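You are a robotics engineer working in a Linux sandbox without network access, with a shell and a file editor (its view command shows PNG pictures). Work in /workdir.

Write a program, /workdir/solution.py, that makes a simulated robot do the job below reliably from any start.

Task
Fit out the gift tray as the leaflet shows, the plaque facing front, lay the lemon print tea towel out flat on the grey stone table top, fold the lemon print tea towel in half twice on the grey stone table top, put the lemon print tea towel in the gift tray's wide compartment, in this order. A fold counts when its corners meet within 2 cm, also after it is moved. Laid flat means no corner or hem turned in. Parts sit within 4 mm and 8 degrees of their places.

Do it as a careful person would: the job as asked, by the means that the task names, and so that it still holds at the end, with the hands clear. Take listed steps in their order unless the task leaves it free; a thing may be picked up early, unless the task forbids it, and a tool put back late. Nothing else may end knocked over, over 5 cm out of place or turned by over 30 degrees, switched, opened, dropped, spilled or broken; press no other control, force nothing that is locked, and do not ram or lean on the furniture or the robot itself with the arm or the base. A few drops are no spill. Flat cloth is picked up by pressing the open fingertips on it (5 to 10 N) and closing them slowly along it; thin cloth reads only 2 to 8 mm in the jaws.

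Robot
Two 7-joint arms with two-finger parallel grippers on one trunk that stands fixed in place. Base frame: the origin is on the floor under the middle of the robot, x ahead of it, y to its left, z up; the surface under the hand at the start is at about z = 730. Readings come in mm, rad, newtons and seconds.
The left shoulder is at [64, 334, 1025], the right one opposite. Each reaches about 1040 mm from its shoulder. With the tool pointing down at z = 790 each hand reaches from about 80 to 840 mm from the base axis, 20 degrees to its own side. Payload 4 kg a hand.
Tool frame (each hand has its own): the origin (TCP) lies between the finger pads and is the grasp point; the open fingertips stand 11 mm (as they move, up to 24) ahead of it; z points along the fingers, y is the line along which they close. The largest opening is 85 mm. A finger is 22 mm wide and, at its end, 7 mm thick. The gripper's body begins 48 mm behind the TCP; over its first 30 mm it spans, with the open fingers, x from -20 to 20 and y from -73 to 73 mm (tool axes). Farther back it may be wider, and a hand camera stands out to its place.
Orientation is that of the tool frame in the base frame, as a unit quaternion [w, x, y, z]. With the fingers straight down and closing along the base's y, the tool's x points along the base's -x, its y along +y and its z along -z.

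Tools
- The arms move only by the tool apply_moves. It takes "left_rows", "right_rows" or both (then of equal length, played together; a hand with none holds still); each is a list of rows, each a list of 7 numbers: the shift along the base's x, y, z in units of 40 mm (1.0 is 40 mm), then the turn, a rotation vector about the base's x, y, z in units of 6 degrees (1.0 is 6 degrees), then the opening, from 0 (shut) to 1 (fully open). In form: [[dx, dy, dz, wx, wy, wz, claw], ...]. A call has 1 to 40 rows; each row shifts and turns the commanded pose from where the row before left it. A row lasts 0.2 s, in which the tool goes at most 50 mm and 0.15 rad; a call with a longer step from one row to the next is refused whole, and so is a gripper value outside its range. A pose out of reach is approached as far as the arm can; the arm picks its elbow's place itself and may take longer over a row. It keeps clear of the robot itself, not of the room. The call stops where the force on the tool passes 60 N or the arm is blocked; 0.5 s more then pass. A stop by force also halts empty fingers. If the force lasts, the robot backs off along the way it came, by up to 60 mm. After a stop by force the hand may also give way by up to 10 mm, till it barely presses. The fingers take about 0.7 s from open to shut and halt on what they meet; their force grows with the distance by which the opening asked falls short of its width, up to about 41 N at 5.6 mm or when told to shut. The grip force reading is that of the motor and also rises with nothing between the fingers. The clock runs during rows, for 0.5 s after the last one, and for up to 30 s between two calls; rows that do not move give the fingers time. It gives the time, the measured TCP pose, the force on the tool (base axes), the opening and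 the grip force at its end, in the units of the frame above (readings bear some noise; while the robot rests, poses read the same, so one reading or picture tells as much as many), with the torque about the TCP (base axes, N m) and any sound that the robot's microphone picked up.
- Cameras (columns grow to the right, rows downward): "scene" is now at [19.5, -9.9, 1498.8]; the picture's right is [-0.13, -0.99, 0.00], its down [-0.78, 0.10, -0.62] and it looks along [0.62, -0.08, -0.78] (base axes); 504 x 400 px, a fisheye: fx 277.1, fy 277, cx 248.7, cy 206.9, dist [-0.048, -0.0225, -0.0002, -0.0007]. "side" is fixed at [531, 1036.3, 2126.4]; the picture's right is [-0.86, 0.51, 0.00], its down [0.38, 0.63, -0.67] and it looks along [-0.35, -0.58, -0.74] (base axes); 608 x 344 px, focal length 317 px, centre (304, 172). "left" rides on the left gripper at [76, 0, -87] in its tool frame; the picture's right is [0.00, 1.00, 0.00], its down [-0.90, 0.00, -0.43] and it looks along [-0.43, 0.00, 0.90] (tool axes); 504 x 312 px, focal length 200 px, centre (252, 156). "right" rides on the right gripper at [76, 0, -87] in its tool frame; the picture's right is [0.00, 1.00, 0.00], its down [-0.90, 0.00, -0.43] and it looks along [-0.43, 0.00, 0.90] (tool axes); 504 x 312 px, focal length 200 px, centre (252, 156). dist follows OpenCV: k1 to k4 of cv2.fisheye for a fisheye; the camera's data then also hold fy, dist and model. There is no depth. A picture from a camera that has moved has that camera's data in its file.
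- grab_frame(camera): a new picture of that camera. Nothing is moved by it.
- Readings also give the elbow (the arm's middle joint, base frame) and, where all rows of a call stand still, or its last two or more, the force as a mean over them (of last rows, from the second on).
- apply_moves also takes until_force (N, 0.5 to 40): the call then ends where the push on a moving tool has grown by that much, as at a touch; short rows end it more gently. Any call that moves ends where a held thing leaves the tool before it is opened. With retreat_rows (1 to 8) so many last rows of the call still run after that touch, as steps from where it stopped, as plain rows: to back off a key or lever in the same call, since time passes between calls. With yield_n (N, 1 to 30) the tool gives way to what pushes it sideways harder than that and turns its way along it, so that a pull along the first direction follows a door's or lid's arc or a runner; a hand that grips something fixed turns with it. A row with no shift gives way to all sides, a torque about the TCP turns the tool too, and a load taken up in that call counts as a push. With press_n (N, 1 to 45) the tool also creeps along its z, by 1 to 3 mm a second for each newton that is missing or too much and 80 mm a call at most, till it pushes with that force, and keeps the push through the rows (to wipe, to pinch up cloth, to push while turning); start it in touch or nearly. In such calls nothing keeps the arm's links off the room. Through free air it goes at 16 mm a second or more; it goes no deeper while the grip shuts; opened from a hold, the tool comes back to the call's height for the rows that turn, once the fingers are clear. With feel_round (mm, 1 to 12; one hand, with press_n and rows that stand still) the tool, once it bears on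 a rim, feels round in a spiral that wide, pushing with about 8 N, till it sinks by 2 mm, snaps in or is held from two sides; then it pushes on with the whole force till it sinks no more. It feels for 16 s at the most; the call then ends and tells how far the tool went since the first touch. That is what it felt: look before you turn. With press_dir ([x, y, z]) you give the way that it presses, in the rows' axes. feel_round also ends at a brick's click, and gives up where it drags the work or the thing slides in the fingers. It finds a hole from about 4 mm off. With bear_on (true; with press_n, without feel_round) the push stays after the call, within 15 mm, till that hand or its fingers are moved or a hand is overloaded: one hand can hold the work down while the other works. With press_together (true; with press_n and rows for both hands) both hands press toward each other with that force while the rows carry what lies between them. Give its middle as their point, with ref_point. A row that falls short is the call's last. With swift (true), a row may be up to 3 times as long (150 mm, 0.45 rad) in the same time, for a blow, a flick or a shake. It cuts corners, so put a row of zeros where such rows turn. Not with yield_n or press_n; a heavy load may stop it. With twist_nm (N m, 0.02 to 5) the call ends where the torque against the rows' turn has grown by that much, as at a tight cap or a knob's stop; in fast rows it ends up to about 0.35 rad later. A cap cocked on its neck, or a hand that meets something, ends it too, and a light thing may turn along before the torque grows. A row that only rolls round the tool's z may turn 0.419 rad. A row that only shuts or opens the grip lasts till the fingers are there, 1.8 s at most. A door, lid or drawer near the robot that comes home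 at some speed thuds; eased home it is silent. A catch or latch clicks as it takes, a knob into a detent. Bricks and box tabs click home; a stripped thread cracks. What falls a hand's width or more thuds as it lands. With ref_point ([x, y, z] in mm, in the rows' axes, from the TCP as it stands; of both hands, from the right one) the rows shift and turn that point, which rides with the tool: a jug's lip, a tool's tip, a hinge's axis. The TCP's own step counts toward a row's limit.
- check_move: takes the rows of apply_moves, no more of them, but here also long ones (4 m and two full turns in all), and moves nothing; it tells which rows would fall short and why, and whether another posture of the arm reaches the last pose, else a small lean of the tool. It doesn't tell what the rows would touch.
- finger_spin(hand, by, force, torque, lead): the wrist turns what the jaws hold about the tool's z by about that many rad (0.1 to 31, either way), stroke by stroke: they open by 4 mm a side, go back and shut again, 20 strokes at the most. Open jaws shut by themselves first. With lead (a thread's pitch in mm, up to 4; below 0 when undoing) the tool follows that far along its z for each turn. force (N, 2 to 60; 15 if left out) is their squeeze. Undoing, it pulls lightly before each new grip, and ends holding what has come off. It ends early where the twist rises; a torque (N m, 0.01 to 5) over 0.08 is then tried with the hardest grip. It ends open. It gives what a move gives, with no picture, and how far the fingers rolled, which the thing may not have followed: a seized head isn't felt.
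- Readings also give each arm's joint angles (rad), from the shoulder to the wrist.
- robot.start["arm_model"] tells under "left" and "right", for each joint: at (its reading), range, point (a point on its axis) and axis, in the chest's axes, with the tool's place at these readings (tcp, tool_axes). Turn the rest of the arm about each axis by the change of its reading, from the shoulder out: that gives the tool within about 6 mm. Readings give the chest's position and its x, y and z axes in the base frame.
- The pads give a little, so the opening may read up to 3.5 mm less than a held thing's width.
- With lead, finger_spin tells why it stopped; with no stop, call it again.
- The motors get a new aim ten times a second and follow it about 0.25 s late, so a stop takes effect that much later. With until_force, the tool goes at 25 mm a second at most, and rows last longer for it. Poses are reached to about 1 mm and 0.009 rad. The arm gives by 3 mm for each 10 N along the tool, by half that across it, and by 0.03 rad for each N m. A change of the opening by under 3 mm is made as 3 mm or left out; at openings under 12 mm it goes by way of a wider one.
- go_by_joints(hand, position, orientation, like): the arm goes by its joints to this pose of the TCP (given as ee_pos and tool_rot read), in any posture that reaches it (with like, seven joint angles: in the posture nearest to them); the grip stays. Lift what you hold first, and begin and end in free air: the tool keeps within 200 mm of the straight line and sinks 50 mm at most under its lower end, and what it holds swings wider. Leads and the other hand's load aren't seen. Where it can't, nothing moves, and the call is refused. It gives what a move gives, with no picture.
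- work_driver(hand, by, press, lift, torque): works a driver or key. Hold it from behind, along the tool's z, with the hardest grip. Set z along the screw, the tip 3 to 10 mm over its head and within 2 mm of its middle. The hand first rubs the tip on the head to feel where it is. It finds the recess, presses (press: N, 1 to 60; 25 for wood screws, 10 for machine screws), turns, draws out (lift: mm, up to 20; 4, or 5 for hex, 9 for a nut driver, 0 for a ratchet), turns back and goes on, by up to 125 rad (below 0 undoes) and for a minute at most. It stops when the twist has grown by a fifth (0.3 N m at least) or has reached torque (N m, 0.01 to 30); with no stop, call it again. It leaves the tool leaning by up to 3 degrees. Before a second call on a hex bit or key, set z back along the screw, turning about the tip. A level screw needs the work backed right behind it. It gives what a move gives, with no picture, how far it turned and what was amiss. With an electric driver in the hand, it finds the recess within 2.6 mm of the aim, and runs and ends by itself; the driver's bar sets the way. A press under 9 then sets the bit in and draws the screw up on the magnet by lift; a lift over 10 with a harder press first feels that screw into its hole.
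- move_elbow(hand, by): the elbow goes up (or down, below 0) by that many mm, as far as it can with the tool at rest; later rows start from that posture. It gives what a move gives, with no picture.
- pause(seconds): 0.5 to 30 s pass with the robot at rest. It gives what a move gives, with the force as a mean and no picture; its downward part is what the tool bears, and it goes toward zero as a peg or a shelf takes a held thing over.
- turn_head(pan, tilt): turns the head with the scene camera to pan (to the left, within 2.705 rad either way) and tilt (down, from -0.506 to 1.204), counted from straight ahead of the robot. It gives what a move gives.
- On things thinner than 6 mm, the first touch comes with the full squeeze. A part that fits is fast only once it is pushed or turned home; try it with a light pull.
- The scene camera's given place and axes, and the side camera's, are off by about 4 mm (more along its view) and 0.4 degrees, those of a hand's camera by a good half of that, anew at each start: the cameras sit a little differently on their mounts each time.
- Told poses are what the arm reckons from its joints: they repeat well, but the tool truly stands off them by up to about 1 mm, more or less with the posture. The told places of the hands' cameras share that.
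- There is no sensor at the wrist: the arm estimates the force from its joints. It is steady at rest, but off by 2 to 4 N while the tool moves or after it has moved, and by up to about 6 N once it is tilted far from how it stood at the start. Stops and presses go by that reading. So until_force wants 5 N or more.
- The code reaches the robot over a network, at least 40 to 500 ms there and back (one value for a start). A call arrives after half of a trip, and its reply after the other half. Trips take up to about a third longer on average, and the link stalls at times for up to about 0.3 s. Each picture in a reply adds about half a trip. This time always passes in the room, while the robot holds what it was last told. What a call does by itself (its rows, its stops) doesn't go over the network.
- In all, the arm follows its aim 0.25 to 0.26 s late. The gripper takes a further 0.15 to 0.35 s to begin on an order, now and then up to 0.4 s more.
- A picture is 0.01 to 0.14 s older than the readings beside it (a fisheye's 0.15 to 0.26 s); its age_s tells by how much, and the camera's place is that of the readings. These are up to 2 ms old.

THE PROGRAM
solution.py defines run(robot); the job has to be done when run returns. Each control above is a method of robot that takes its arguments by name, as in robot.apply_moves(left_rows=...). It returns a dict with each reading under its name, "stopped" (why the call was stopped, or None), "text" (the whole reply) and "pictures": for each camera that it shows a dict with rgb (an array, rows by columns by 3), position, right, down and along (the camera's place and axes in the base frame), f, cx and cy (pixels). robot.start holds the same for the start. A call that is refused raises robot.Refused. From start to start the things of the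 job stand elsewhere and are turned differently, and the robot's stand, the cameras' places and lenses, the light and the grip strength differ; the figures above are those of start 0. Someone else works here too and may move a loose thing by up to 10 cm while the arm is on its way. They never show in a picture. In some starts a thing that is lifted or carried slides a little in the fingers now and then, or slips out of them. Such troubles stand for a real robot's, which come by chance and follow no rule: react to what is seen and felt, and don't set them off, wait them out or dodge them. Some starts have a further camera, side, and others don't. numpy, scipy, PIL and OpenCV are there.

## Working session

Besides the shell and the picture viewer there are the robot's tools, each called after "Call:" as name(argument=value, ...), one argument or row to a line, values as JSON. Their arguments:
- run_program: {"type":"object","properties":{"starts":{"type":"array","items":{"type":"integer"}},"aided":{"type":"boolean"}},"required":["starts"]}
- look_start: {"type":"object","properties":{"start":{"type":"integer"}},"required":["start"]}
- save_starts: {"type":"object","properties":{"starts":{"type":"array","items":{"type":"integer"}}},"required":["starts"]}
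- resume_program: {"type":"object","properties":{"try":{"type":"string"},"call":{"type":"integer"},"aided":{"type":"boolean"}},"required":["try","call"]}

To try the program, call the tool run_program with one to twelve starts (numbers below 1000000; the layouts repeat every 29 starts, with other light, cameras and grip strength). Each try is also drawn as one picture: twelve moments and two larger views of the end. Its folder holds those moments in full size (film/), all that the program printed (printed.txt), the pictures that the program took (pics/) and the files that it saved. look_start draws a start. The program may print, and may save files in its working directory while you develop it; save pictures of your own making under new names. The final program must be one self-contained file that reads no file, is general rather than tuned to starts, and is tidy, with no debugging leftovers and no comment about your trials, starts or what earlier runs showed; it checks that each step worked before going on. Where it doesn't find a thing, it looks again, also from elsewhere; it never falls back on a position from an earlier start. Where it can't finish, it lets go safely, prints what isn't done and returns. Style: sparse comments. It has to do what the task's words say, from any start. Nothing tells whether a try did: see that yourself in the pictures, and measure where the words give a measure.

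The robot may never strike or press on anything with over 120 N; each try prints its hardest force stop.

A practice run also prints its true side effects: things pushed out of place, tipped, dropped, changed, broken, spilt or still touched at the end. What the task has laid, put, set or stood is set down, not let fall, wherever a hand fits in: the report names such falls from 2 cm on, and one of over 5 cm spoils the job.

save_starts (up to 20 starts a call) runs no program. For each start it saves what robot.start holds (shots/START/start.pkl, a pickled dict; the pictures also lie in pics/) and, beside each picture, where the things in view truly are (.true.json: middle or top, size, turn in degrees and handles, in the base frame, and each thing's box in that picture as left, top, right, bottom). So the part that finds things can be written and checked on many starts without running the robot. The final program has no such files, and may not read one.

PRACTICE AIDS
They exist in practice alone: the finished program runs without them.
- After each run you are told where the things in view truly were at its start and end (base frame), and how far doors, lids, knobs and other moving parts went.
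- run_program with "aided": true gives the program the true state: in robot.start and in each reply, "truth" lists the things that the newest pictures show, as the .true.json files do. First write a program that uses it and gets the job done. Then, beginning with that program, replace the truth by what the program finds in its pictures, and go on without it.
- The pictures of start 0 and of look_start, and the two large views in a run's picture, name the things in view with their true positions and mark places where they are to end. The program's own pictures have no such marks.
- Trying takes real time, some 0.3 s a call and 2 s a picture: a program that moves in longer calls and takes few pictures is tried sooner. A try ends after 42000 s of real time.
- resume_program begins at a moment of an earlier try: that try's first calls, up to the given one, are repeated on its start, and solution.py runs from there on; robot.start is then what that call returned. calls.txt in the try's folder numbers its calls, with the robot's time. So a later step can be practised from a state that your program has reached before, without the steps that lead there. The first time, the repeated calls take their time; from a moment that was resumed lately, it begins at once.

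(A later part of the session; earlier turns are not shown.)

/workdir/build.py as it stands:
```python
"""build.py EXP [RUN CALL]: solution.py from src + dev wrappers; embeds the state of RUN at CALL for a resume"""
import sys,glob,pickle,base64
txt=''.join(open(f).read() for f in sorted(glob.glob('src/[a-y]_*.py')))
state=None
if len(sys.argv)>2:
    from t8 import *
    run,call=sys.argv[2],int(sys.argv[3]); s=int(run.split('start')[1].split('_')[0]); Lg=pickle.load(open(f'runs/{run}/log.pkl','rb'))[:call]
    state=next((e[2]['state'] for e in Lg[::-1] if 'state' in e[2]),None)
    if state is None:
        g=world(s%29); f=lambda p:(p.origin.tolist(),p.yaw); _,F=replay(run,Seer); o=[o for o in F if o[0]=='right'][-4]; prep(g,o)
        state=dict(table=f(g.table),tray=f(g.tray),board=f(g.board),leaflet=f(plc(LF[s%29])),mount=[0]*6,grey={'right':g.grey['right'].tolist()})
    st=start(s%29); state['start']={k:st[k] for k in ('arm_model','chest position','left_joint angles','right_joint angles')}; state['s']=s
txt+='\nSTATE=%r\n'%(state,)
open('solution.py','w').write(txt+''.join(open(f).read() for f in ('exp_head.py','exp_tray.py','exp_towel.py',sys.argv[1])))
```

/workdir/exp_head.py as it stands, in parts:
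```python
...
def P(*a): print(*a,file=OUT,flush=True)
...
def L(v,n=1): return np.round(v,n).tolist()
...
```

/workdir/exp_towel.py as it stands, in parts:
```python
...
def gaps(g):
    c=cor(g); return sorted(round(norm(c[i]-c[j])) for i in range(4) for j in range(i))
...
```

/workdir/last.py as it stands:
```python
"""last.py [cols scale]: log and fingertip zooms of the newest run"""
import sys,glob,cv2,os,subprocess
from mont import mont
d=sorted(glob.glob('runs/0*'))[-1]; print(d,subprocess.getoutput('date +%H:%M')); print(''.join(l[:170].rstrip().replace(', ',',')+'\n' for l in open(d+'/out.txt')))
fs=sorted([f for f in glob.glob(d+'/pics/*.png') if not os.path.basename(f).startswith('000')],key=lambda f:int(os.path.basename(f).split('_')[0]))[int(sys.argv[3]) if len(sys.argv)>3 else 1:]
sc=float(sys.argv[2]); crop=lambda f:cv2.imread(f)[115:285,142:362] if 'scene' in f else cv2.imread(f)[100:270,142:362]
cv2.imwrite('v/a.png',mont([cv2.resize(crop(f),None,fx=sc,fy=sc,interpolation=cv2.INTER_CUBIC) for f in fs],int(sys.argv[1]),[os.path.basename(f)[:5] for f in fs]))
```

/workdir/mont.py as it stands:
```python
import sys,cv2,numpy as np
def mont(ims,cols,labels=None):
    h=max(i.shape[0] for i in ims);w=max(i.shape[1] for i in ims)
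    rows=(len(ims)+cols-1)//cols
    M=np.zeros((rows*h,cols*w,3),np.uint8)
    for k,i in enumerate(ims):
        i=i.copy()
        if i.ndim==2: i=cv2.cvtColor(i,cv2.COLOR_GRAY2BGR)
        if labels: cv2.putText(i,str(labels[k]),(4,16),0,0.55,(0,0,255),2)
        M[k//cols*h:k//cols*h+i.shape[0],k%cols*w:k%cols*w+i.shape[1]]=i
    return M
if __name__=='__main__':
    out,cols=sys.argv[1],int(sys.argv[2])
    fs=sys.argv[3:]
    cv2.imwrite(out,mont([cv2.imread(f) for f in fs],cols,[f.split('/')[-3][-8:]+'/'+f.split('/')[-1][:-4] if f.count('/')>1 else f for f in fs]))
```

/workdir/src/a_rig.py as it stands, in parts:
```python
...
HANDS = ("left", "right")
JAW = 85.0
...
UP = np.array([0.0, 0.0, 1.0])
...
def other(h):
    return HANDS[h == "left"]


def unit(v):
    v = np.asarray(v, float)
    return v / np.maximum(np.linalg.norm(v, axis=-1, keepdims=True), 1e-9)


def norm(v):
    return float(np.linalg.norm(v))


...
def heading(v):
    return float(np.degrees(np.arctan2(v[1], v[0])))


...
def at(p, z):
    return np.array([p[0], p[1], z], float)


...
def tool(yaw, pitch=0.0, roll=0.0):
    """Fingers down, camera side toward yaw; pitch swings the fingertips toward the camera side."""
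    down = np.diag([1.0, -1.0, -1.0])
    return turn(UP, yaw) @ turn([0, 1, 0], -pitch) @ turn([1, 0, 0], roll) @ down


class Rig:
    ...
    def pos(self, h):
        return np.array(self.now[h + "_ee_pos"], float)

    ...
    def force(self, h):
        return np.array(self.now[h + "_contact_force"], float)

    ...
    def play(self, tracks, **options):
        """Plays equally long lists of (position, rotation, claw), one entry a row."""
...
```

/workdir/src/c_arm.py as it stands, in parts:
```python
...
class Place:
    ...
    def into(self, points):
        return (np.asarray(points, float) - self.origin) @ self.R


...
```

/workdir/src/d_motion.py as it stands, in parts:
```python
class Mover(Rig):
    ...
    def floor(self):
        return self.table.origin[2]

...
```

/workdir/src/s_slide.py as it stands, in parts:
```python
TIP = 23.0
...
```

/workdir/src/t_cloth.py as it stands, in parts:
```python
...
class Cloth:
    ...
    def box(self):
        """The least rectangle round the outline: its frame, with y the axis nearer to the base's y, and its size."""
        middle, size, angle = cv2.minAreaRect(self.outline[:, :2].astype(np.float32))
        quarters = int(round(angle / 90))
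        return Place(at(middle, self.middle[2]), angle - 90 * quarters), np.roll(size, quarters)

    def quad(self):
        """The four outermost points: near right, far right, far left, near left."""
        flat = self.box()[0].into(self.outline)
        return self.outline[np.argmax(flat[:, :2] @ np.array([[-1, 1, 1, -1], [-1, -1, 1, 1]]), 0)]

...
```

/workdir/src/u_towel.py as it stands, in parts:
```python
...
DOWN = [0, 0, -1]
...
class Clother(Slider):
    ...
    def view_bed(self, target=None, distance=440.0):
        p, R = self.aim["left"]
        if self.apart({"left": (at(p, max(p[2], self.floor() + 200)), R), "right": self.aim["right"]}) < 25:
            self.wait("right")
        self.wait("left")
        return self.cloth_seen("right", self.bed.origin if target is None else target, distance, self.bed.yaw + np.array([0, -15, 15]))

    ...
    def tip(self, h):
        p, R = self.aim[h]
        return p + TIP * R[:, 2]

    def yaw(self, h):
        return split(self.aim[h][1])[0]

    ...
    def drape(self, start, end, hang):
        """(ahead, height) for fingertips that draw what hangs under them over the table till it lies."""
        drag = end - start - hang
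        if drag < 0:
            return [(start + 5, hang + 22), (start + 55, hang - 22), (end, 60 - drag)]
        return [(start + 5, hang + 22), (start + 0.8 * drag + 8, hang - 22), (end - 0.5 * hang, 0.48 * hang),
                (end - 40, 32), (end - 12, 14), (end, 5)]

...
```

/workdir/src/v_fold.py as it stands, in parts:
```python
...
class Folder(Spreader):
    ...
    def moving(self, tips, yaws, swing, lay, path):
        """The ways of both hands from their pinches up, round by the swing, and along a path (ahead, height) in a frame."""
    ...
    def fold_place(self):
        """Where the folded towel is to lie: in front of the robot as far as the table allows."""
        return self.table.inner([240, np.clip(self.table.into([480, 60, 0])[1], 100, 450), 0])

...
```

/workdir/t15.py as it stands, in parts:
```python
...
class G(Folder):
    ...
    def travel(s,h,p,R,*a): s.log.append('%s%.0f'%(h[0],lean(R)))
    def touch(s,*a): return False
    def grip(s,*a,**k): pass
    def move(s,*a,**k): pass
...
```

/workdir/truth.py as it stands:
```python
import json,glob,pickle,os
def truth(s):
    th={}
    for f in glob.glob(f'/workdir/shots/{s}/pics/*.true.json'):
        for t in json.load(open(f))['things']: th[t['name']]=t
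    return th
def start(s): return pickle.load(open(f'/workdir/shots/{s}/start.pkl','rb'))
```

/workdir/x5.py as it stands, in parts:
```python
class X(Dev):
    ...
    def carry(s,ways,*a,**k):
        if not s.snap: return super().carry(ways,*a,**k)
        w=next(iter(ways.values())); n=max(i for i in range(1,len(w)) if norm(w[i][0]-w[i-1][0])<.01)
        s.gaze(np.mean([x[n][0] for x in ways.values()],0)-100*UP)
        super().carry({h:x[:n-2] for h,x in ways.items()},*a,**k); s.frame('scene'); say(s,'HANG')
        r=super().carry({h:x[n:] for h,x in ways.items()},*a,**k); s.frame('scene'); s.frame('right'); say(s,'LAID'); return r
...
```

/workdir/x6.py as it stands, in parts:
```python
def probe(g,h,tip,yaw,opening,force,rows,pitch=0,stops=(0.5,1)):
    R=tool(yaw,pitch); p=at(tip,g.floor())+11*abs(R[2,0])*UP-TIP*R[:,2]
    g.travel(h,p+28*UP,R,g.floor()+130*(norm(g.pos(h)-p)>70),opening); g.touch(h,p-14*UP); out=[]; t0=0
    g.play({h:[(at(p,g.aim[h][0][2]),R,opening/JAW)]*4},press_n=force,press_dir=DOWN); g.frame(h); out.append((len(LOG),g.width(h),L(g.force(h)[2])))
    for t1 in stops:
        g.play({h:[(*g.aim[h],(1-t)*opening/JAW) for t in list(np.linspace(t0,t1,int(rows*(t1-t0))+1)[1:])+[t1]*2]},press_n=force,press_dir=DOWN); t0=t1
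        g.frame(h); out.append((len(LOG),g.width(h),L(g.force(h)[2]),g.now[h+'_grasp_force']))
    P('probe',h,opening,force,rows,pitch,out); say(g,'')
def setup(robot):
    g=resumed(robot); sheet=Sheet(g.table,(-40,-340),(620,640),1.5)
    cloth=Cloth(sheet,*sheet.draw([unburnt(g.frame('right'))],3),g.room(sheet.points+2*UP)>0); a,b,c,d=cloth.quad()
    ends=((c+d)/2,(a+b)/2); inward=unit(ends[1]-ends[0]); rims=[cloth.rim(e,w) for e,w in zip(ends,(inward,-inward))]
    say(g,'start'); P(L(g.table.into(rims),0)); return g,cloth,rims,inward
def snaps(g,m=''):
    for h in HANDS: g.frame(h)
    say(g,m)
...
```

```bash
cd /workdir && cat sim/own.py sim/h.py | cut -c1-260
```

```text
"""my own rough towel model behind the robot's API (development only)"""
import sys,os,time,pickle,numpy as np,cv2,mujoco
sys.path.insert(0,'/workdir')
from scipy.spatial.transform import Rotation
import lib,warnings
warnings.simplefilter('ignore',UserWarning)
from truth import truth,start
class Refused(Exception): pass
H=lib.HANDS
def hand_xml(h,mu):
    f=''.join(f'''<body name="{h}f{k}" gravcomp="1"><joint name="{h}j{k}" type="slide" axis="0 {s} 0" range="0 .045" damping="60" armature="0.3" solreflimit="0.005 1"/>
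      <geom type="box" size=".011 .0035 .02" pos="0 {s*.0035} -.02" mass=".03" friction="{mu}" priority="2" solref="0.004 1" solimp="0.95 0.98 0.001" contype="2" conaffinity="0"/></body>''' for k,s in enumerate((1,-1)))
    return f'''<body name="{h}m" mocap="true"/><body name="{h}" gravcomp="1"><freejoint name="{h}"/><inertial pos="0 0 0" mass="1" diaginertia=".02 .02 .02"/>{f}</body>'''
def patches(nx,ny,mu):
    out=''; xs=np.linspace(0,nx-1,7).round().astype(int); ys=np.linspace(0,ny-1,3).round().astype(int)
    for x0,x1 in zip(xs,xs[1:]):
        for y0,y1 in zip(ys,ys[1:]):
            vs=[i*ny+j for i in range(x0,x1+1) for j in range(y0,y1+1)]; w=y1-y0+1; el=[]
            for i in range(x1-x0):
                for j in range(w-1): a=i*w+j; el+=[a,a+w,a+w+1,a,a+w+1,a+1]
            out+=f'<flex name="p{x0}_{y0}" dim="2" radius="0.001" body="{" ".join("t_%d"%v for v in vs)}" vertex="{"0 0 0 "*len(vs)}" element="{" ".join(map(str,el))}"><contact selfcollide="auto" internal="false" solref="0.005 1" friction="{mu}" contype="8" co
    return '<deformable>'+out+'</deformable>'
def model(nx,ny,young,mu_t,mu_c,mu_f,visc,extra,dt=0.002,mass=.04):
    return f'''<mujoco><option timestep="{dt}" solver="CG" iterations="40" tolerance="1e-7" integrator="implicitfast" jacobian="sparse"/>
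<size memory="80M"/>
<worldbody>{extra}{hand_xml("left",mu_f)}{hand_xml("right",mu_f)}
<flexcomp name="t" type="grid" dim="2" count="{nx} {ny} 1" spacing="{.45/(nx-1)} {.32/(ny-1)} .01" mass="{mass}" radius="0.001">
<edge equality="true" solref="0.005 1"/><contact selfcollide="none" internal="false" contype="0" conaffinity="0"/>
<elasticity young="{young}" poisson="0" thickness="0.001" elastic2d="bend" damping="0"/></flexcomp></worldbody>{patches(nx,ny,mu_c)}
<equality>{"".join(f'<joint joint1="{h}j0" joint2="{h}j1" solref="0.005 1"/>' for h in H)}{"".join(f'<connect name="{h}{k}_{j}" body1="{h}f{k}" body2="t_{j}" anchor="0 0 0" active="false" solref="0.005 1"/>' for h in H for k in (0,1) for j in range(8))}</equal
<actuator>{"".join(f'<position joint="{h}j{k}" kp="6000" forcerange="-14 14"/>' for h in H for k in (0,1))}</actuator></mujoco>'''
def texture():
    im=np.zeros((320,450,3),np.uint8); im[:]=(240,235,185); y,x=np.mgrid[:320,:450]; d=np.minimum(np.minimum(x,449-x),np.minimum(y,319-y))
    im[abs(d-13)<3]=(60,70,150)
    for i in range(5):
        for j in range(4):
            c=(65+75*i+25*(j%2),55+70*j); cv2.ellipse(im,c,(13,17),20,0,360,(230,205,40),-1)
            for o in ((-16,-18),(20,-8),(8,-26)): cv2.ellipse(im,(c[0]+o[0],c[1]+o[1]),(5,9),40,0,360,(70,125,55),-1)
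    return im
TEX=texture()
class Bot:
    Refused=Refused
    def __init__(b,s,nx=19,ny=14,young=2e4,mu_t=.5,mu_c=.5,mu_f=1.3,visc=2.5,seed=0):
        b.s=s; b.start=dict(start(s)); b.tr=truth(s); b.now={k:v for k,v in b.start.items() if k!='pictures'}; b.t=0; b.rng=np.random.default_rng(seed)
        T=b.tr['grey stone table top']; y=T['yaw']-90; b.table=lib.Place(lib.at(T['top'],730)-390*lib.direction(y),y)
        b.arm={h:lib.Arm(h,b.start) for h in H}; b.nx,b.ny=nx,ny; b.boxes=[]
        def bx(pl,lo,hi,col):
            c=pl.out(np.add(lo,hi)/2)/1000; z=np.subtract(hi,lo)/2000; b.boxes.append((pl,lo,hi,col))
            return f'<geom type="box" pos="{c[0]} {c[1]} {c[2]}" size="{z[0]} {z[1]} {z[2]}" euler="0 0 {pl.yaw}" friction="{mu_t}" priority="1" solref="0.005 1" contype="0" conaffinity="3"/>'
        ex=bx(b.table,(0,-590,-40),(780,590,0),(160,160,160))
        o=b.tr['wooden gift tray']; pl=lib.Place(lib.at(o['centre'],730),o['yaw']); w=(205,150,85)
        ex+='<body>'+bx(pl,(-150,-138,0),(150,138,6),w)+bx(pl,(-150,-138,0),(-140,138,36),w)+bx(pl,(50,-138,0),(150,138,40),w)+bx(pl,(-150,-138,0),(150,-128,36),w)+bx(pl,(-150,128,0),(150,138,36),w)+'</body>'
        o=b.tr['cup board']; pl=lib.Place(lib.at(o['centre'],730),o['yaw']); ex+='<body>'+bx(pl,(-85,-140,0),(85,140,8),w)+'</body>'
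        sp=mujoco.MjSpec.from_string(model(nx,ny,young,mu_t,mu_c,.3,visc,ex))
        for k in range(nx*ny): sp.body('t_%d'%k).add_geom(type=mujoco.mjtGeom.mjGEOM_SPHERE,size=[.001,0,0],contype=1,conaffinity=0,mass=0)
        b.m=m=sp.compile(); b.att={(h,k):[] for h in H for k in (0,1)}; b.d=mujoco.MjData(m)
        b.vb=m.flex_vertbodyid[-nx*ny:].copy(); b.q0=m.jnt_qposadr[m.body_jntadr[b.vb[0]]]; b.v0=m.jnt_dofadr[m.body_jntadr[b.vb[0]]]; b.rest=m.body_pos[b.vb].copy()
        b.visc=visc; m.dof_damping[b.v0:]=m.body_mass[b.vb[0]]*visc
        b.tri=m.flex_elem.reshape(-1,3)[-2*(nx-1)*(ny-1):].copy(); b.uv=(b.rest[:,:2]*1000+[225,160])*[449/450,319/320]
        b.ci=[0,(nx-1)*ny,ny-1,nx*ny-1]
        b.id={h:dict(body=m.body(h).id,q=m.jnt_qposadr[m.joint(h).id],v=m.jnt_dofadr[m.joint(h).id],j=[m.jnt_qposadr[m.joint(h+'j%d'%k).id] for k in (0,1)],a=2*i) for i,h in enumerate(H)}
        b.cmd={}; b.flt={}; b.F={h:np.zeros(3) for h in H}; b.film=[]; b.rec=None; b.cpu=0
        for h in H:
            w,x,y,z=b.now[h+'_tool_rot']; b.cmd[h]=[np.array(b.now[h+'_ee_pos'],float),Rotation.from_quat([x,y,z,w]).as_matrix(),85.]
        b.flat(); b.teleport(); b.start['truth']=b.things()
    def flat(b,u=220,v=0,yaw=0):
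        r=b.rest*1000; b.set(b.table.out(r[:,[1,0,2]]*[-1,1,1]@lib.turn(lib.UP,yaw).T+[u,v,1.2]))
    def set(b,X):
        b.d.qpos[b.q0:]=(X/1000-b.rest).ravel(); b.d.qvel[:]=0; b.d.qacc_warmstart[:]=0
    def X(b): return (b.d.qpos[b.q0:].reshape(-1,3)+b.rest)*1000
    def teleport(b):
        for h in H:
            p,R,o=b.cmd[h]; i=b.id[h]; x,y,z,w=Rotation.from_matrix(R).as_quat()
            b.d.qpos[i['q']:i['q']+7]=[*((p+lib.tip_ahead(o)*R[:,2])/1000),w,x,y,z]; b.d.qvel[i['v']:i['v']+8]=0; b.d.qpos[i['j']]=o/2000; b.flt[h]=[p.copy(),R.copy(),o]; b.F[h]=np.zeros(3)
    def width(b,h): return float(b.d.qpos[b.id[h]['j']].sum()*1000)
    def pose(b,h):
        q=b.d.qpos[b.id[h]['q']:][:7]; R=Rotation.from_quat([*q[4:7],q[3]]).as_matrix(); return q[:3]*1000-lib.tip_ahead(min(max(b.width(h),0),85))*R[:,2],R
    def tick(b,n=5):
        dt=n*b.m.opt.timestep; k=dt/.12; d=b.d; t=time.time()
        for h in H:
            c,f,i=b.cmd[h],b.flt[h],b.id[h]; f[0]=f[0]+k*(c[0]-f[0]); f[1]=Rotation.from_rotvec(k*lib.rotvec(c[1]@f[1].T)).as_matrix()@f[1]
            f[2]+=np.clip(k*(c[2]-f[2]),-125*dt,125*dt); d.ctrl[i['a']:i['a']+2]=(f[2]-(5 if c[2]<.5 and f[2]<5 else 0))/2000
            p,R=b.pose(h); F=4.0*(f[0]-p); w=lib.rotvec(f[1]@R.T); b.F[h]=-F
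            b.m.dof_damping[i['v']:i['v']+3]=140; b.m.dof_damping[i['v']+3:i['v']+6]=2
            d.xfrc_applied[i['body']]=[*F,*(50*w)]
        for h in H: b.stick(h)
        A,B=(b.att[h,0]+b.att[h,1] for h in H)
        if A and B:
            X=b.X(); over=(np.linalg.norm(X[A][:,None]-X[B],axis=-1)-1000*np.linalg.norm(b.rest[A][:,None]-b.rest[B],axis=-1)).max()-3; e=lib.unit(X[A].mean(0)-X[B].mean(0))
            if over>0:
                for h,s in zip(H,(-1,1)): d.xfrc_applied[b.id[h]['body'],:3]+=s*e*over*1.2
            if over>25: d.eq_active[m.equality('left0_0').id:][:16]=0; b.att['left',0]=[]; b.att['left',1]=[]
        mujoco.mj_step(b.m,d,n); b.t+=dt; b.cpu+=time.time()-t
        if b.rec and b.t>=b.rec[0]: b.rec[0]=b.t+b.rec[1]; b.film.append((b.t,b.X(),{h:(*b.pose(h),b.width(h)) for h in H}))
    def stick(b,h):
        m,d=b.m,b.d; p,R=b.pose(h); w=b.width(h); tip=p+lib.tip_ahead(min(max(w,0),85))*R[:,2]; pressed=b.F[h][2]>1.5 and tip[2]<742
        both=b.att[h,0] and b.att[h,1]
        for k,s in enumerate((1,-1)):
            e0=m.equality(f'{h}{k}_0').id; f=tip+s*w/2*R[:,1]
            if pressed and not b.att[h,k]:
                X=b.X(); q=(X-f)@R; far=np.hypot(np.maximum(abs(q[:,0])-8,0),q[:,1]-3.5*s)+10*(X[:,2]>tip[2]+30)*9
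                T=X[b.tri][:,:,:2]-(f+3.5*s*R[:,1])[:2]; c=T[:,:,0]*np.roll(T,1,1)[:,:,1]-T[:,:,1]*np.roll(T,1,1)[:,:,0]; under=b.tri[(c>0).all(1)|(c<0).all(1)]
                vs=sorted({v for t in under for v in t if far[v]<60 and (far[v]<10 or far[v]==far[t].min())},key=lambda v:-X[v,2])[:8]
                for j,v in enumerate(vs):
                    m.eq_obj2id[e0+j]=b.vb[v]; m.eq_data[e0+j,:6]=[*((lib.at(X[v],min(X[v,2],tip[2]+1.5+1.2*(len(vs)-1-j)))-f)@R/1000),0,0,0]; d.eq_active[e0+j]=1
                b.att[h,k]=vs; b.took[h]=w
            elif b.att[h,k] and not pressed and (w>9 or not both or b.took[h]<25):
                d.eq_active[e0:e0+8]=0; b.att[h,k]=[]
        if both and pressed and b.cmd[h][2]<w-3:
            q=(b.X()-tip)@R; mid=(abs(q[:,1])<w/2)&(abs(q[:,0])<40); d.qvel[b.v0:].reshape(-1,3)[mid,2]+=.12
    took={}
    def calm(b): return np.percentile(np.abs(b.d.qvel[b.v0:]),97)<.012
    def idle(b,goals):
        X=b.X()
        for h in H:
            a=b.cmd[h]; e=goals.get(h,a); pts=np.linspace(a[0]+23*a[1][:,2],e[0]+23*e[1][:,2],5)
            if h in goals and (np.linalg.norm(X[:,None]-pts,axis=-1).min()<50 and pts[:,2].min()<X[:,2].max()+14 or pts[:,2].min()<745 or np.linalg.norm(X-pts[0],axis=1).min()<22): return False
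        return b.calm() or b.t-b.busy>2.5
    busy=0; edge=None
    def things(b):
        X=b.X(); t=dict(b.tr['lemon print tea towel'],own_corners=X[b.ci].round().tolist(),lies_open=round(b.area(),2)); return [t]+[v for k,v in b.tr.items() if 'tea towel' not in k]
    def area(b):
        im=np.zeros((800,800),np.uint8); P=b.table.into(b.X())[:,:2]+[150,400]
        for t in b.tri: cv2.fillConvexPoly(im,np.round(P[t]*16).astype(np.int32),1,shift=4)
        return im.sum()/451/321
    def flipped(b):
        X=b.X()[b.tri]; n=lib.unit(np.cross(X[:,1]-X[:,0],X[:,2]-X[:,0]))[:,2]; n=n*np.sign(np.median(n)); return int((n<-.2).sum())
    def reply(b,**k):
        for h in H:
            p,R=b.pose(h); x,y,z,w=Rotation.from_matrix(R).as_quat()
            b.now.update({h+'_ee_pos':p.round(1).tolist(),h+'_tool_rot':[w,x,y,z],h+'_gripper_width':round(max(b.width(h),2.9*bool(b.att[h,0] and b.att[h,1])),1),h+'_elbow':b.arm[h].elbow(p-310*R[:,2]).tolist(),h+'_contact_force':b.F[h].round(1).tolist()})
        b.now['time']=b.t; b.now['truth']=b.things(); return dict(b.now,**{'text':'','stopped':None,'pictures':{},**k})
    def apply_moves(b,until_force=None,press_n=None,press_dir=None,swift=False,**a):
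        rows={h:np.array(a[h+'_rows']) for h in H if a.get(h+'_rows')}; n=len(next(iter(rows.values()))); assert n<=40; stop=None; F0={h:b.F[h].copy() for h in H}
        def press():
            for h in rows if press_n else ():
                e=np.array(press_dir if press_dir is not None else b.cmd[h][1][:,2],float); miss=press_n+b.F[h]@e
                b.cmd[h][0]=b.cmd[h][0]+e*(min(miss,0) if b.cmd[h][2]<b.width(h)-6 else miss)*2*.01
        for k in range(n):
            goals={}; T=.2
            for h in rows:
                r=rows[h][k]; assert np.linalg.norm(r[:3])*40<=(150.01 if swift else 50.01) and np.linalg.norm(r[3:6])*6<=(25.8 if swift else 8.6),r
                goals[h]=[b.cmd[h][0]+r[:3]*40,Rotation.from_rotvec(np.radians(r[3:6]*6)).as_matrix()@b.cmd[h][1],r[6]*85]
                if until_force: T=max(T,np.linalg.norm(r[:3])*40/25)
                if not np.abs(r[:6]).any(): T=max(T,abs(r[6]*85-b.cmd[h][2])/120+.15*(r[6]*85!=b.cmd[h][2]))
            if b.idle(goals):
                hold={h:(b.d.qpos[b.id[h]['q']:][:9].copy(),list(b.flt[h])) for h in H if h not in goals}
                b.cmd.update(goals); b.teleport(); b.t+=T
                for h,(q,f) in hold.items(): b.d.qpos[b.id[h]['q']:][:9]=q; b.flt[h]=f
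                continue
            N=int(round(T/.01))
            for j in range(N):
                for h in rows:
                    r=rows[h][k]; b.cmd[h]=[b.cmd[h][0]+r[:3]*40/N,Rotation.from_rotvec(np.radians(r[3:6]*6)/N).as_matrix()@b.cmd[h][1],r[6]*85]
                press(); b.tick()
                if until_force and any(-(b.F[h]-F0[h])@lib.unit(rows[h][k][:3])>until_force+3 for h in rows): stop='touch'; break
            if any(np.linalg.norm(b.X()-b.pose(h)[0],axis=1).min()<60 for h in rows): b.busy=b.t
            if stop:
                for h in rows: b.cmd[h][0]=b.pose(h)[0]+(b.cmd[h][0]-b.pose(h)[0])*.3
                break
        b.wait(.6,press)
        return b.reply(stopped=stop)
    def wait(b,T,each=None):
        t=b.t+T
        while b.t<t:
            if not each and b.calm() or b.calm() and all(lib.norm(b.flt[h][0]-b.cmd[h][0])<.3 and abs(b.flt[h][2]-b.cmd[h][2])<.3 for h in H): b.t=t; break
            for j in range(5):
                if each: each()
                b.tick()
    def move_elbow(b,**a): return b.reply()
    def turn_head(b,**a): return b.reply()
    def pause(b,seconds): b.wait(seconds); return b.reply()
    def render(b,pic,X=None,hands=None,mark=False):
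        X=b.X() if X is None else X; hh,ww=pic['rgb'].shape[:2]; im=np.zeros((hh,ww,3),np.float32); im[:]=(170,115,90); zb=np.full((hh,ww),1e9,np.float32)
        def tri(P,col=None,uv=None):
            z=(P-pic['position'])@pic['along']
            if z.min()<10: return
            q=lib.project(pic,P); x0,y0=np.maximum(np.floor(q.min(0)).astype(int),0); x1,y1=np.minimum(np.ceil(q.max(0)).astype(int)+1,[ww,hh])
            if x1<=x0 or y1<=y0: return
            M=np.vstack([q.T,np.ones(3)])
            if abs(np.linalg.det(M))<1e-6: return
            y,x=np.mgrid[y0:y1,x0:x1]; w=np.stack([x,y,0*x+1],-1)@np.linalg.inv(M).T; ok=w.min(-1)>-1e-6; w=w/z; dep=1/np.maximum(w.sum(-1),1e-9); ok&=dep<zb[y0:y1,x0:x1]
            if not ok.any(): return
            zb[y0:y1,x0:x1][ok]=dep[ok]; n=lib.unit(np.cross(P[1]-P[0],P[2]-P[0])); shade=.6+.4*abs(n[2]*.95+n[0]*.2+n[1]*.2)/.95
            if uv is not None:
                t=np.clip(np.round((w[ok]*dep[ok][:,None])@uv).astype(int),0,[449,319]); col=TEX[t[:,1],t[:,0]]
                if mark and n@(pic['position']-P[0])<0: col=col*[1,.6,.6]
            im[y0:y1,x0:x1][ok]=np.array(col)*shade
        def cube(C,col):
            for f in ((0,1,3,2),(4,5,7,6),(0,1,5,4),(2,3,7,6),(0,2,6,4),(1,3,7,5)): tri(C[[f[0],f[1],f[2]]],col); tri(C[[f[0],f[2],f[3]]],col)
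        g=lib.on_level(pic,lib.pixels(pic),730); q=b.table.into(g); on=(q[...,0]>0)&(q[...,0]<780)&(abs(q[...,1])<590); im[on]=160; zb[on]=((g-pic['position'])@pic['along'])[on]
        corners=lambda lo,hi:np.array([[x,y,z] for x in (lo[0],hi[0]) for y in (lo[1],hi[1]) for z in (lo[2],hi[2])],float)
        for pl,lo,hi,col in b.boxes[1:]: cube(pl.out(corners(lo,hi)),col)
        for t in b.tri: tri(X[t]+[0,0,.5],uv=b.uv[t])
        for h,(p,R,o) in (hands or {}).items():
            for s in (1,-1): cube(corners((-11,s*o/2,lib.tip_ahead(min(max(o,0),85))-40),(11,s*(o/2+7),lib.tip_ahead(min(max(o,0),85))))@R.T+p,(50,50,50))
        return np.clip(im,0,255).astype(np.uint8)
    def eye(b,at,frm,f=500,size=(300,400)):
        at,frm=b.table.out(at),b.table.out(frm); al=lib.unit(at-frm); r=lib.unit(np.cross(al,lib.UP+.01*b.table.R[:,0]))
        return dict(rgb=np.zeros((*size,3),np.uint8),position=frm,along=al,right=r,down=np.cross(al,r),f=f,cx=size[1]/2,cy=size[0]/2)
    def top(b,X=None,hands=None,size=(240,300)): return b.render(b.eye((230,0,0),(230,0,2000),size[1]*3.1,size),X,hands,True)[...,::-1].copy()
    def grab_frame(b,camera):
        pic=dict(b.start['pictures'][camera])
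        if camera in H:
            b.wait(.3); p,R=b.pose(camera); pic.update(position=p+R@lib.CAMERA_AT,right=R[:,1],down=R@lib.unit([-.9,0,-.43]),along=R@lib.unit([-.43,0,.9]))
            pic['rgb']=cv2.GaussianBlur(b.render(pic),(0,0),.6)
        return b.reply(pictures={camera:pic})
    def heap(b):
        r=b.rest*1000; g=b.rng; ph=g.uniform(0,6.3,4); r=r@lib.turn(lib.UP,g.uniform(0,360)).T
        X=np.c_[r[:,0],r[:,1],r[:,2]]@lib.turn([0,1,0],g.uniform(70,88)).T@lib.turn(lib.UP,g.uniform(0,360)).T; X[:,2]-=X[:,2].min()-5
        b.set(b.table.out(X+[200,0,0])); 
        for h in H: b.cmd[h][0][2]=1400
        b.teleport()
        for k in range(150):
            X=b.table.into(b.X()); c=X[:,:2]-[200,0]; f=-c/150*3.5*(k<100)+g.normal(0,6,c.shape)*(k<50)
            b.d.xfrc_applied[b.vb,:3]=np.c_[f,0*f[:,0]]@b.table.R.T*b.m.body_mass[b.vb[0]]; b.tick()
        b.d.xfrc_applied[:]=0; b.t=0
        for h in H: b.cmd[h][0][2]=1050
        b.teleport(); b.start.update({k:v for k,v in b.reply().items() if k!='pictures'})
import own,glob,os,sys,time,pickle
from own import Bot,np,cv2,lib
from mont import mont
D='/tmp/own%d'%os.getpid(); os.makedirs(D,exist_ok=True); os.chdir(D)
exec(''.join(open(f).read() for f in sorted(glob.glob('/workdir/src/[a-y]_*.py')))+open('/workdir/exp_head.py').read().replace("if name=='grab_frame': pickle.dump","if 0: pickle.dump"))
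LEAF=pickle.load(open('/workdir/leaflets.pkl','rb'))
def make(s=4,cls=None,heap=False,**k):
    b=Bot(s,**k)
    if heap: b.heap()
    g=setup(b,cls or Dev); g.choose_bed(); return b,g
def strip(b,at,frm,n=10,f=600,size=(220,280),t0=0,t1=1e9):
    F=[x for x in b.film if t0<=x[0]<=t1]; return [cv2.putText(b.render(b.eye(at,frm,f,size),F[i][1],F[i][2],True)[...,::-1].copy(),'%.1f'%F[i][0],(2,12),0,.4,(0,0,255)) for i in np.linspace(0,len(F)-1,n).round().astype(int)]
def save(ims,cols,name='a',labs=None): cv2.imwrite('/workdir/v/%s.png'%name,mont(ims,cols,labs or ['']*len(ims)))
def pool(f,jobs):
    import multiprocessing as mp
    with mp.get_context('fork').Pool(2) as p: return p.map(f,jobs,1)
def phys(seed):
    r=np.random.default_rng(seed+1000); nx,ny=((19,13),(17,13),(15,11),(17,13))[seed%4]
    return dict(nx=nx,ny=ny,young=float(np.exp(r.uniform(np.log(2e5),np.log(3e6)))),mu_t=r.uniform(.35,.8),mu_c=r.uniform(.35,.9),visc=r.uniform(1.2,4),seed=seed)
def tuck(b,p,n,under=True):
    """folds what lies beyond the line through p (table frame) with outward normal n"""
    X=b.table.into(b.X()); n=unit(np.array([*n,0.])); d=(X-[*p,0])@n; out=d>0
    X[out]-=2*d[out,None]*n
    X[:,2]=np.where(out==under,1.2,np.where(d>-d.max()-30,4.,1.2)); b.set(b.table.out(X))
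    for k in range(30): b.tick()
def table_of(res,names):
    for n in names:
        r=[x for x in res if x[0]==n]; print(n,'ok %d/%d'%(sum(x[2]==0 for x in r),len(r)),[x[2] for x in r],np.round([x[3] for x in r],2).tolist())
```

```bash
cd /workdir && cat x6h.py - > x6.py <<'EOF'
@guarded
def run(robot):
    g,cloth,rims,inward=setup(robot); tips={'left':rims[0]+22*inward,'right':rims[1]-22*inward}; yaws={'left':heading(-inward),'right':heading(inward)}
    probe(g,'right',tips['right'],yaws['right'],46,8,30,stops=(1,))
    probe(g,'left',tips['left'],yaws['left'],46,8,20,stops=(1,))
    hang=137; path=[(-160,hang+55)]+g.drape(-160,hang-80,hang)
    g.carry(g.moving(tips,yaws,0,g.fold_place(),path),24); snaps(g,'laid')
    g.grip(HANDS,30,rows=2)
    g.move({h:[(g.aim[h][0]+40*UP,None)] for h in HANDS},step=20); snaps(g,'up'); P(gaps(g))
    P({h:(L(g.table.into(g.tip(h))),L(g.yaw(h)-g.table.yaw)) for h in HANDS})
    cloth=g.view_bed(g.fold_place().origin,300); P('FOLD2',cloth.box()[1].round(),gaps(g),L(g.table.into(cloth.quad()),0))
EOF
python build.py x6.py 022_start66 297
```

```text
(no output)
```

Call:
resume_program(
  try="022_start66",
  call=297,
  aided=true,
)

```text
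start 66: the program ran to its end; ended at 678 s after 27 calls; force stops 0; side effects: none; picture: runs/026_start66/film.png
truly, at the start (base frame, mm): wooden gift tray middle [508.0, -489.0, 748.0], turned -85.0 degrees; tray divider middle [437.0, 225.0, 761.0], turned -87.0 degrees; blue gift cup middle [381.0, 287.0, 764.0], turned -87.0 degrees; yellow gift cup middle [433.0, 340.0, 764.0], turned -87.0 degrees; green gift cup middle [362.0, 355.0, 764.0], turned -169.0 degrees; citrus candle middle [491.0, 320.0, 764.0], turned -92.0 degrees; gift plaque middle [554.0, 319.0, 768.0], turned -87.0 degrees; lemon print tea towel middle [445.0, -79.0, 749.0], its own corners [[531.0, -48.0, 731.0], [384.0, 27.0, 731.0], [411.0, -221.0, 731.0], [568.0, -87.0, 736.0]], 30% lying open; grey stone table top top [663.0, -63.0, 730.0], turned 92.0 degrees; gift tray's wide compartment top [504.0, -444.0, 736.0], turned -85.0 degrees; cup board middle [433.0, 285.0, 740.0], turned -87.0 degrees
truly, at the end (base frame, mm): wooden gift tray middle [504.0, -493.0, 748.0], turned -85.0 degrees; tray divider middle [508.0, -547.0, 759.0], turned -85.0 degrees; lemon print tea towel middle [467.0, 82.0, 741.0], its own corners [[397.0, -66.0, 731.0], [467.0, 58.0, 731.0], [338.0, 107.0, 731.0], [454.0, -52.0, 735.0]], 31% lying open; grey stone table top top [663.0, -63.0, 730.0], turned 92.0 degrees; gift tray's wide compartment top [500.0, -447.0, 736.0], turned -85.0 degrees
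```

```bash
cd /workdir && python last.py 5 1.2
```

```text
runs/026_start66 05:46
start c=1 t=614 r=4 [[400,-48,2],[395,-48,1],[81,-48,1],[86,-50,4]] 0.51 84.8 85.2
[[195.0,170.0,0.0],[194.0,-60.0,0.0]]
probe right 46 8 30 0 [(5,46.4,9.2),(7,1.6,8.1,42.0)]
 c=7 t=632 r=90 [[363,-83,1],[391,-57,1],[91,-56,1],[109,-63,5]] 0.48 84.8 1.6
probe left 46 8 20 0 [(11,46.4,9.1),(13,2.4,8.2,12.8)]
 c=13 t=650 r=215 [[365,-65,1],[391,-39,1],[89,-53,1],[106,-59,4]] 0.46 2.4 1.6
   carried [2.4,1.6] span 186
laid c=17 t=661 r=297 [[141,5,1],[208,127,1],[86,178,1],[201,17,5]] 0.3 2.4 1.6
up c=21 t=666 r=328 [[131,6,1],[205,127,1],[77,180,1],[188,18,5]] 0.31 30.4 29.6
[59,111,138,142,183,197]
{'left': ([297.6,221.6,45.0],89.7),'right': ([296.4,36.1,45.0],-90.3)}
S1r a=0.31 n=2 c=26 t=677 r=346 [[131,6,1],[205,127,1],[77,180,1],[188,18,5]] 0.31 84.8 85.2
FOLD2 [228. 268.] [59,111,138,142,183,197] [[134.0,8.0,0.0],[291.0,9.0,0.0],[303.0,226.0,0.0],[165.0,268.0,0.0]]
```

View /workdir/v/a.png

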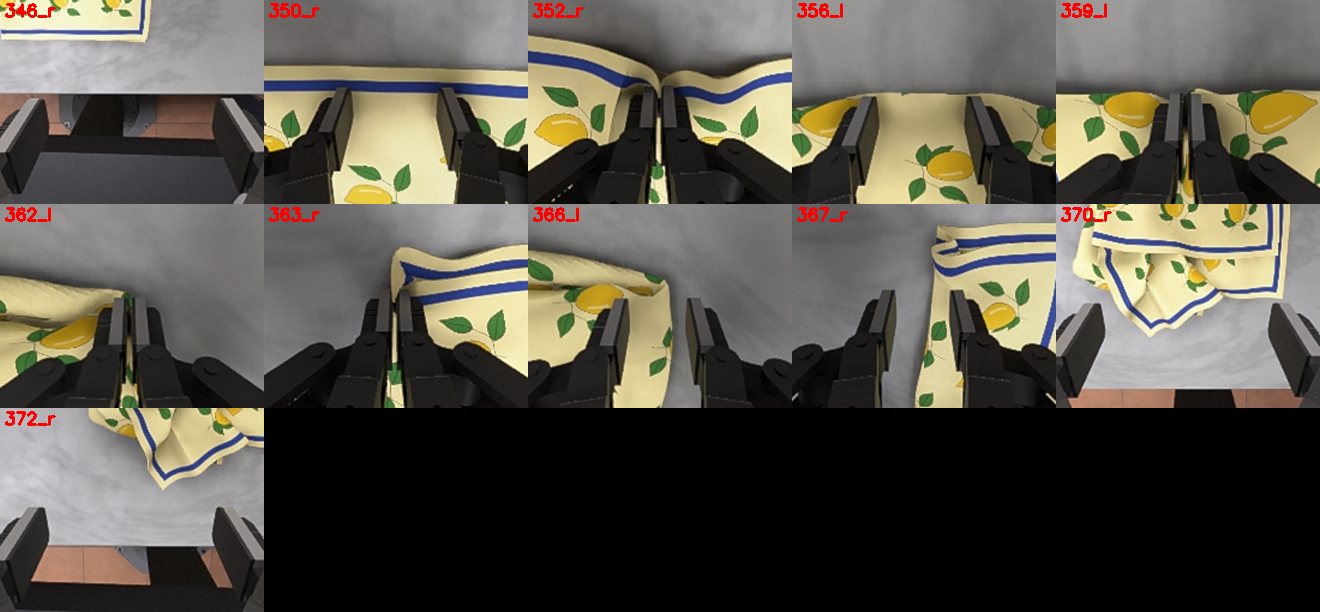

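```bash
cd /workdir && cat >> x6h.py <<'EOF'
def drawn(g,tips,yaws,lead,opening,force,speed,rows=12):
    po={h:(at(tips[h],g.floor()+TIP),tool(yaws[h])) for h in HANDS[::-1]}
    for h,(p,R) in po.items(): g.travel(h,p+14*UP,R,g.floor()+130*(norm(g.pos(h)-p)>70),opening)
    for h,(p,R) in po.items(): g.touch(h,p-14*UP)
    way=unit(tips[lead]-tips[other(lead)]); ramp=list(np.linspace(1,0,rows+1)[1:])
    op={lead:[1]*2+ramp+[0]*(rows+7),other(lead):[1]*(rows+6)+ramp+[0]*3}; s=[0]*(rows+4)+list(speed*np.arange(1,rows+5))+[speed*(rows+4)]
    g.play({h:[(at(p,g.aim[h][0][2])+d*way,R,o*opening/JAW) for o,d in zip(op[h],s)] for h,(p,R) in po.items()},press_n=force,press_dir=DOWN); snaps(g,'pinch')
    P([L(g.force(h)) for h in HANDS])
    return {h:tips[h]+s[-1]*way for h in HANDS}
EOF
cat x6h.py - > x6.py <<'EOF'
@guarded
def run(robot):
    g,cloth,rims,inward=setup(robot); tips={'left':rims[0]+17*inward,'right':rims[1]-17*inward}; yaws={'left':heading(-inward),'right':heading(inward)}
    tips=drawn(g,tips,yaws,'left',46,6,8)
    hang=137; path=[(-160,hang+55)]+g.drape(-160,hang-80,hang)
    g.carry(g.moving(tips,yaws,0,g.fold_place(),path),24); snaps(g,'laid')
    g.grip(HANDS,30,rows=2)
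    g.move({h:[(g.aim[h][0]+40*UP,None)] for h in HANDS},step=20); snaps(g,'up'); P(gaps(g))
    if max(gaps(g))>40: return
    cloth=g.view_bed(g.fold_place().origin,300); P('FOLD2',cloth.box()[1].round(),gaps(g),L(g.table.into(cloth.quad()),0))
EOF
python build.py x6.py 022_start66 297
```

```text
(no output)
```

Call:
resume_program(
  try="022_start66",
  call=297,
  aided=true,
)

```text
start 66: the program ran to its end; ended at 650 s after 17 calls; force stops 0; side effects: none; picture: runs/027_start66/film.png
truly, at the start (base frame, mm): wooden gift tray middle [508.0, -489.0, 748.0], turned -85.0 degrees; tray divider middle [437.0, 225.0, 761.0], turned -87.0 degrees; blue gift cup middle [381.0, 287.0, 764.0], turned -87.0 degrees; yellow gift cup middle [433.0, 340.0, 764.0], turned -87.0 degrees; green gift cup middle [362.0, 355.0, 764.0], turned -169.0 degrees; citrus candle middle [491.0, 320.0, 764.0], turned -92.0 degrees; gift plaque middle [554.0, 319.0, 768.0], turned -87.0 degrees; lemon print tea towel middle [445.0, -79.0, 749.0], its own corners [[531.0, -48.0, 731.0], [384.0, 27.0, 731.0], [411.0, -221.0, 731.0], [568.0, -87.0, 736.0]], 30% lying open; grey stone table top top [663.0, -63.0, 730.0], turned 92.0 degrees; gift tray's wide compartment top [504.0, -444.0, 736.0], turned -85.0 degrees; cup board middle [433.0, 285.0, 740.0], turned -87.0 degrees
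truly, at the end (base frame, mm): wooden gift tray middle [504.0, -493.0, 748.0], turned -85.0 degrees; tray divider middle [508.0, -547.0, 759.0], turned -85.0 degrees; blue gift cup middle [416.0, -602.0, 764.0], turned 128.0 degrees; yellow gift cup middle [473.0, -596.0, 764.0], turned -172.0 degrees; green gift cup middle [531.0, -592.0, 764.0], turned 15.0 degrees; citrus candle middle [589.0, -587.0, 765.0], turned 137.0 degrees; gift plaque middle [628.0, -583.0, 768.0], turned -85.0 degrees; lemon print tea towel middle [481.0, 81.0, 743.0], its own corners [[456.0, -46.0, 731.0], [423.0, 23.0, 731.0], [372.0, 114.0, 745.0], [456.0, -45.0, 736.0]], 26% lying open; grey stone table top top [663.0, -63.0, 730.0], turned 92.0 degrees; gift tray's wide compartment top [500.0, -447.0, 736.0], turned -85.0 degrees; post board middle [598.0, 275.0, 464.0], turned -88.0 degrees; cup board middle [888.0, 299.0, 740.0], turned -88.0 degrees
```

```bash
cd /workdir && python last.py 5 1.2
```

```text
runs/027_start66 05:51
start c=1 t=614 r=3 [[400,-48,2],[395,-48,1],[81,-48,1],[86,-50,4]] 0.51 84.8 85.2
[[195.0,170.0,0.0],[194.0,-60.0,0.0]]
pinch c=8 t=635 r=97 [[373,69,3],[372,70,1],[99,71,1],[103,70,5]] 0.46 3.6 2.0
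[[0.1,-4.1,4.9],[-0.2,-1.9,5.3]]
   carried [3.6,2.0] span 196
laid c=12 t=646 r=175 [[196,25,1],[159,95,1],[113,185,20],[198,25,6]] 0.26 3.6 2.0
up c=16 t=650 r=201 [[190,24,1],[159,94,1],[111,186,15],[190,25,6]] 0.26 29.6 30.0
[5,76,76,105,180,181]
```

View /workdir/v/a.png

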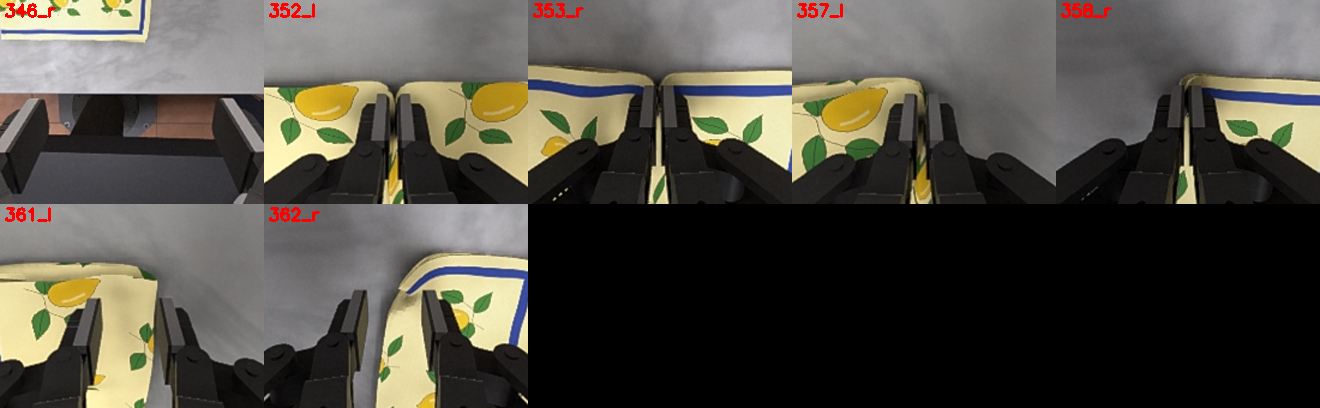

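```bash
cd /workdir && grep -H -B7 "FOLD2\|RELAY" runs/01[4-9]*/out.txt runs/02[0-3]*/out.txt | grep "pinch\|FOLD2\|RELAY\|carried" | sed 's/runs.//; s/.out.txt//' | cut -c1-130 | head -60; cat runs/02[01]_start10/out.txt | cut -c1-170 | tail -32
```

```text
020_start10-   pinch right 6.1 lean 6 z 735 c=9
020_start10-   pinch left 5.0 lean 20 z 736 c=12
020_start10-   carried [5.0, 2.9] span 121 
020_start10-   carried [4.3, 2.9] span 121 
020_start10:FOLD2 [262. 186.] [23, 27, 56, 63, 67, 69]
022_start58-   pinch right 4.3/5 left 4.3/39
022_start58-   carried [4.3, 4.3] span 179 
022_start58-   carried [5.2, 4.9] span 179 
022_start58:FOLD2 [165. 247.] [5, 16, 27, 27, 31, 33]
022_start62-   pinch right 4.4/38 left 5.1/24
022_start62-   carried [4.8, 4.4] span 184 
022_start62-   carried [5.5, 4.8] span 184 
022_start62:FOLD2 [162. 240.] [3, 6, 8, 16, 17, 19]
022_start66-   pinch right 2.8/42 left 2.4/42
022_start66-   carried [2.4, 2.4] span 184 
022_start66-   carried [2.4, 2.4] span 184 
022_start66:FOLD2 [203. 277.] [46, 71, 96, 147, 155, 175]
022_start76-   pinch right 2.5/34 left 6.8/10
022_start76-   carried [4.3, 2.5] span 184 
022_start76-   carried [5.9, 2.5] span 184 
022_start76:FOLD2 [210. 268.] [46, 52, 89, 110, 150, 195]
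022_start86-   pinch right 3.9/40 left 5.3/40
022_start86-   carried [5.3, 3.9] span 188 
022_start86-   carried [5.6, 3.9] span 188 
022_start86:FOLD2 [163. 237.] [4, 5, 7, 13, 17, 19]
023_start101-   pinch right 4.4/6
023_start101-   carried [3.6, 4.0] span 189 
023_start101-   carried [3.6, 4.0] span 189 
023_start101:FOLD2 [180. 263.] [23, 44, 65, 70, 83, 86]
023_start102-   pinch left 5.9/6
023_start102-   carried [3.1, 2.7] span 190 
023_start102-   carried [3.1, 3.1] span 190 
023_start102:FOLD2 [174. 249.] [12, 27, 36, 130, 140, 145]
023_start103-   pinch right 4.8/21 left 3.6/21
023_start103-   carried [3.6, 4.4] span 186 
023_start103-   carried [3.6, 4.8] span 186 
023_start103:FOLD2 [168. 240.] [8, 12, 14, 25, 36, 38]
023_start108-   pinch right 3.2/3
023_start108-   pinch right 3.2/12
023_start108-   pinch right 3.2/12
023_start108:FOLD2 [298. 238.] [9, 48, 248, 255, 291, 298]
023_start96-   pinch right 3.6/4 left 12.8/42
023_start96-   carried [12.8, 3.6] span 176 
023_start96-   carried [12.8, 4.0] span 176 
023_start96:FOLD2 [240. 256.] [22, 138, 143, 148, 152, 169]
023_start99-   pinch right 4.1/36
023_start99-   carried [13.6, 4.1] span 181 
023_start99-   carried [13.6, 4.1] span 181 
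023_start99:FOLD2 [189. 240.] [38, 84, 135, 135, 141, 150]
S1r a=0.51 n=2 c=6 t=442 r=14 [[175, -253, 1], [382, 145, 2], [391, 135, 2], [179, -252, 2]] 0.51 85.0 85.3
   pinch right 6.1 lean 6 z 735 c=9
   pinch left 5.0 lean 20 z 736 c=12
   carried [5.0, 2.9] span 121 
HANG c=17 t=483 r=244 [[430, 78, 19], [478, 78, 22], [483, 11, 47], [451, 26, 48]] 0.08 5.0 2.9
   carried [4.3, 2.9] span 121 
LAID c=20 t=490 r=306 [[327, 80, 1], [345, 69, 9], [328, 18, 1], [300, 19, 1]] 0.27 4.3 2.9
S2r a=0.29 n=1 c=27 t=508 r=376 [[333, 84, 1], [352, 74, 9], [334, 21, 1], [307, 22, 1]] 0.28 85.3 85.3
FOLD2 [262. 186.] [23, 27, 56, 63, 67, 69]
   pinch right 3.2 lean 0 z 735 c=30
   carried [3.2]  
HANG c=35 t=531 r=567 [[325, -311, 58], [347, -311, 61], [332, -317, 89], [308, -331, 76]] 0.08 85.3 3.2
   carried [3.2]  
LAID c=38 t=538 r=675 [[343, -341, 9], [347, -331, 7], [358, -364, 7], [298, -344, 7]] 0.19 85.3 3.2
END c=48 t=561 r=777 [[342, -351, 9], [346, -340, 7], [357, -374, 7], [297, -353, 7]] 0.2 85.3 85.3
TRAY [12, 27, 35, 45, 51, 64]
S1r a=0.51 n=2 c=6 t=442 r=21 [[175, -253, 1], [382, 145, 2], [391, 135, 2], [179, -252, 2]] 0.51 85.0 85.3
edge 62 2.5 7 6 (4.0, 3.9) 756.5
  lifted (2.9, 20.5)
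   pinch right 2.9 lean 0 z 734 c=26
along (2.9, 20.5)
up (2.9, 21.0)
grip 3.3 (5.0, 0.0)
grip 0 (2.9, 20.6)
grip 7 (6.5, 0.5)
grip 0 (3.2, 20.4)
  lifted (3.2, 20.9)
end c=37 t=510 r=443 [[174, -241, 1], [356, 67, 1], [366, 36, 2], [189, -229, 2]] 0.42 85.0 2.9
```

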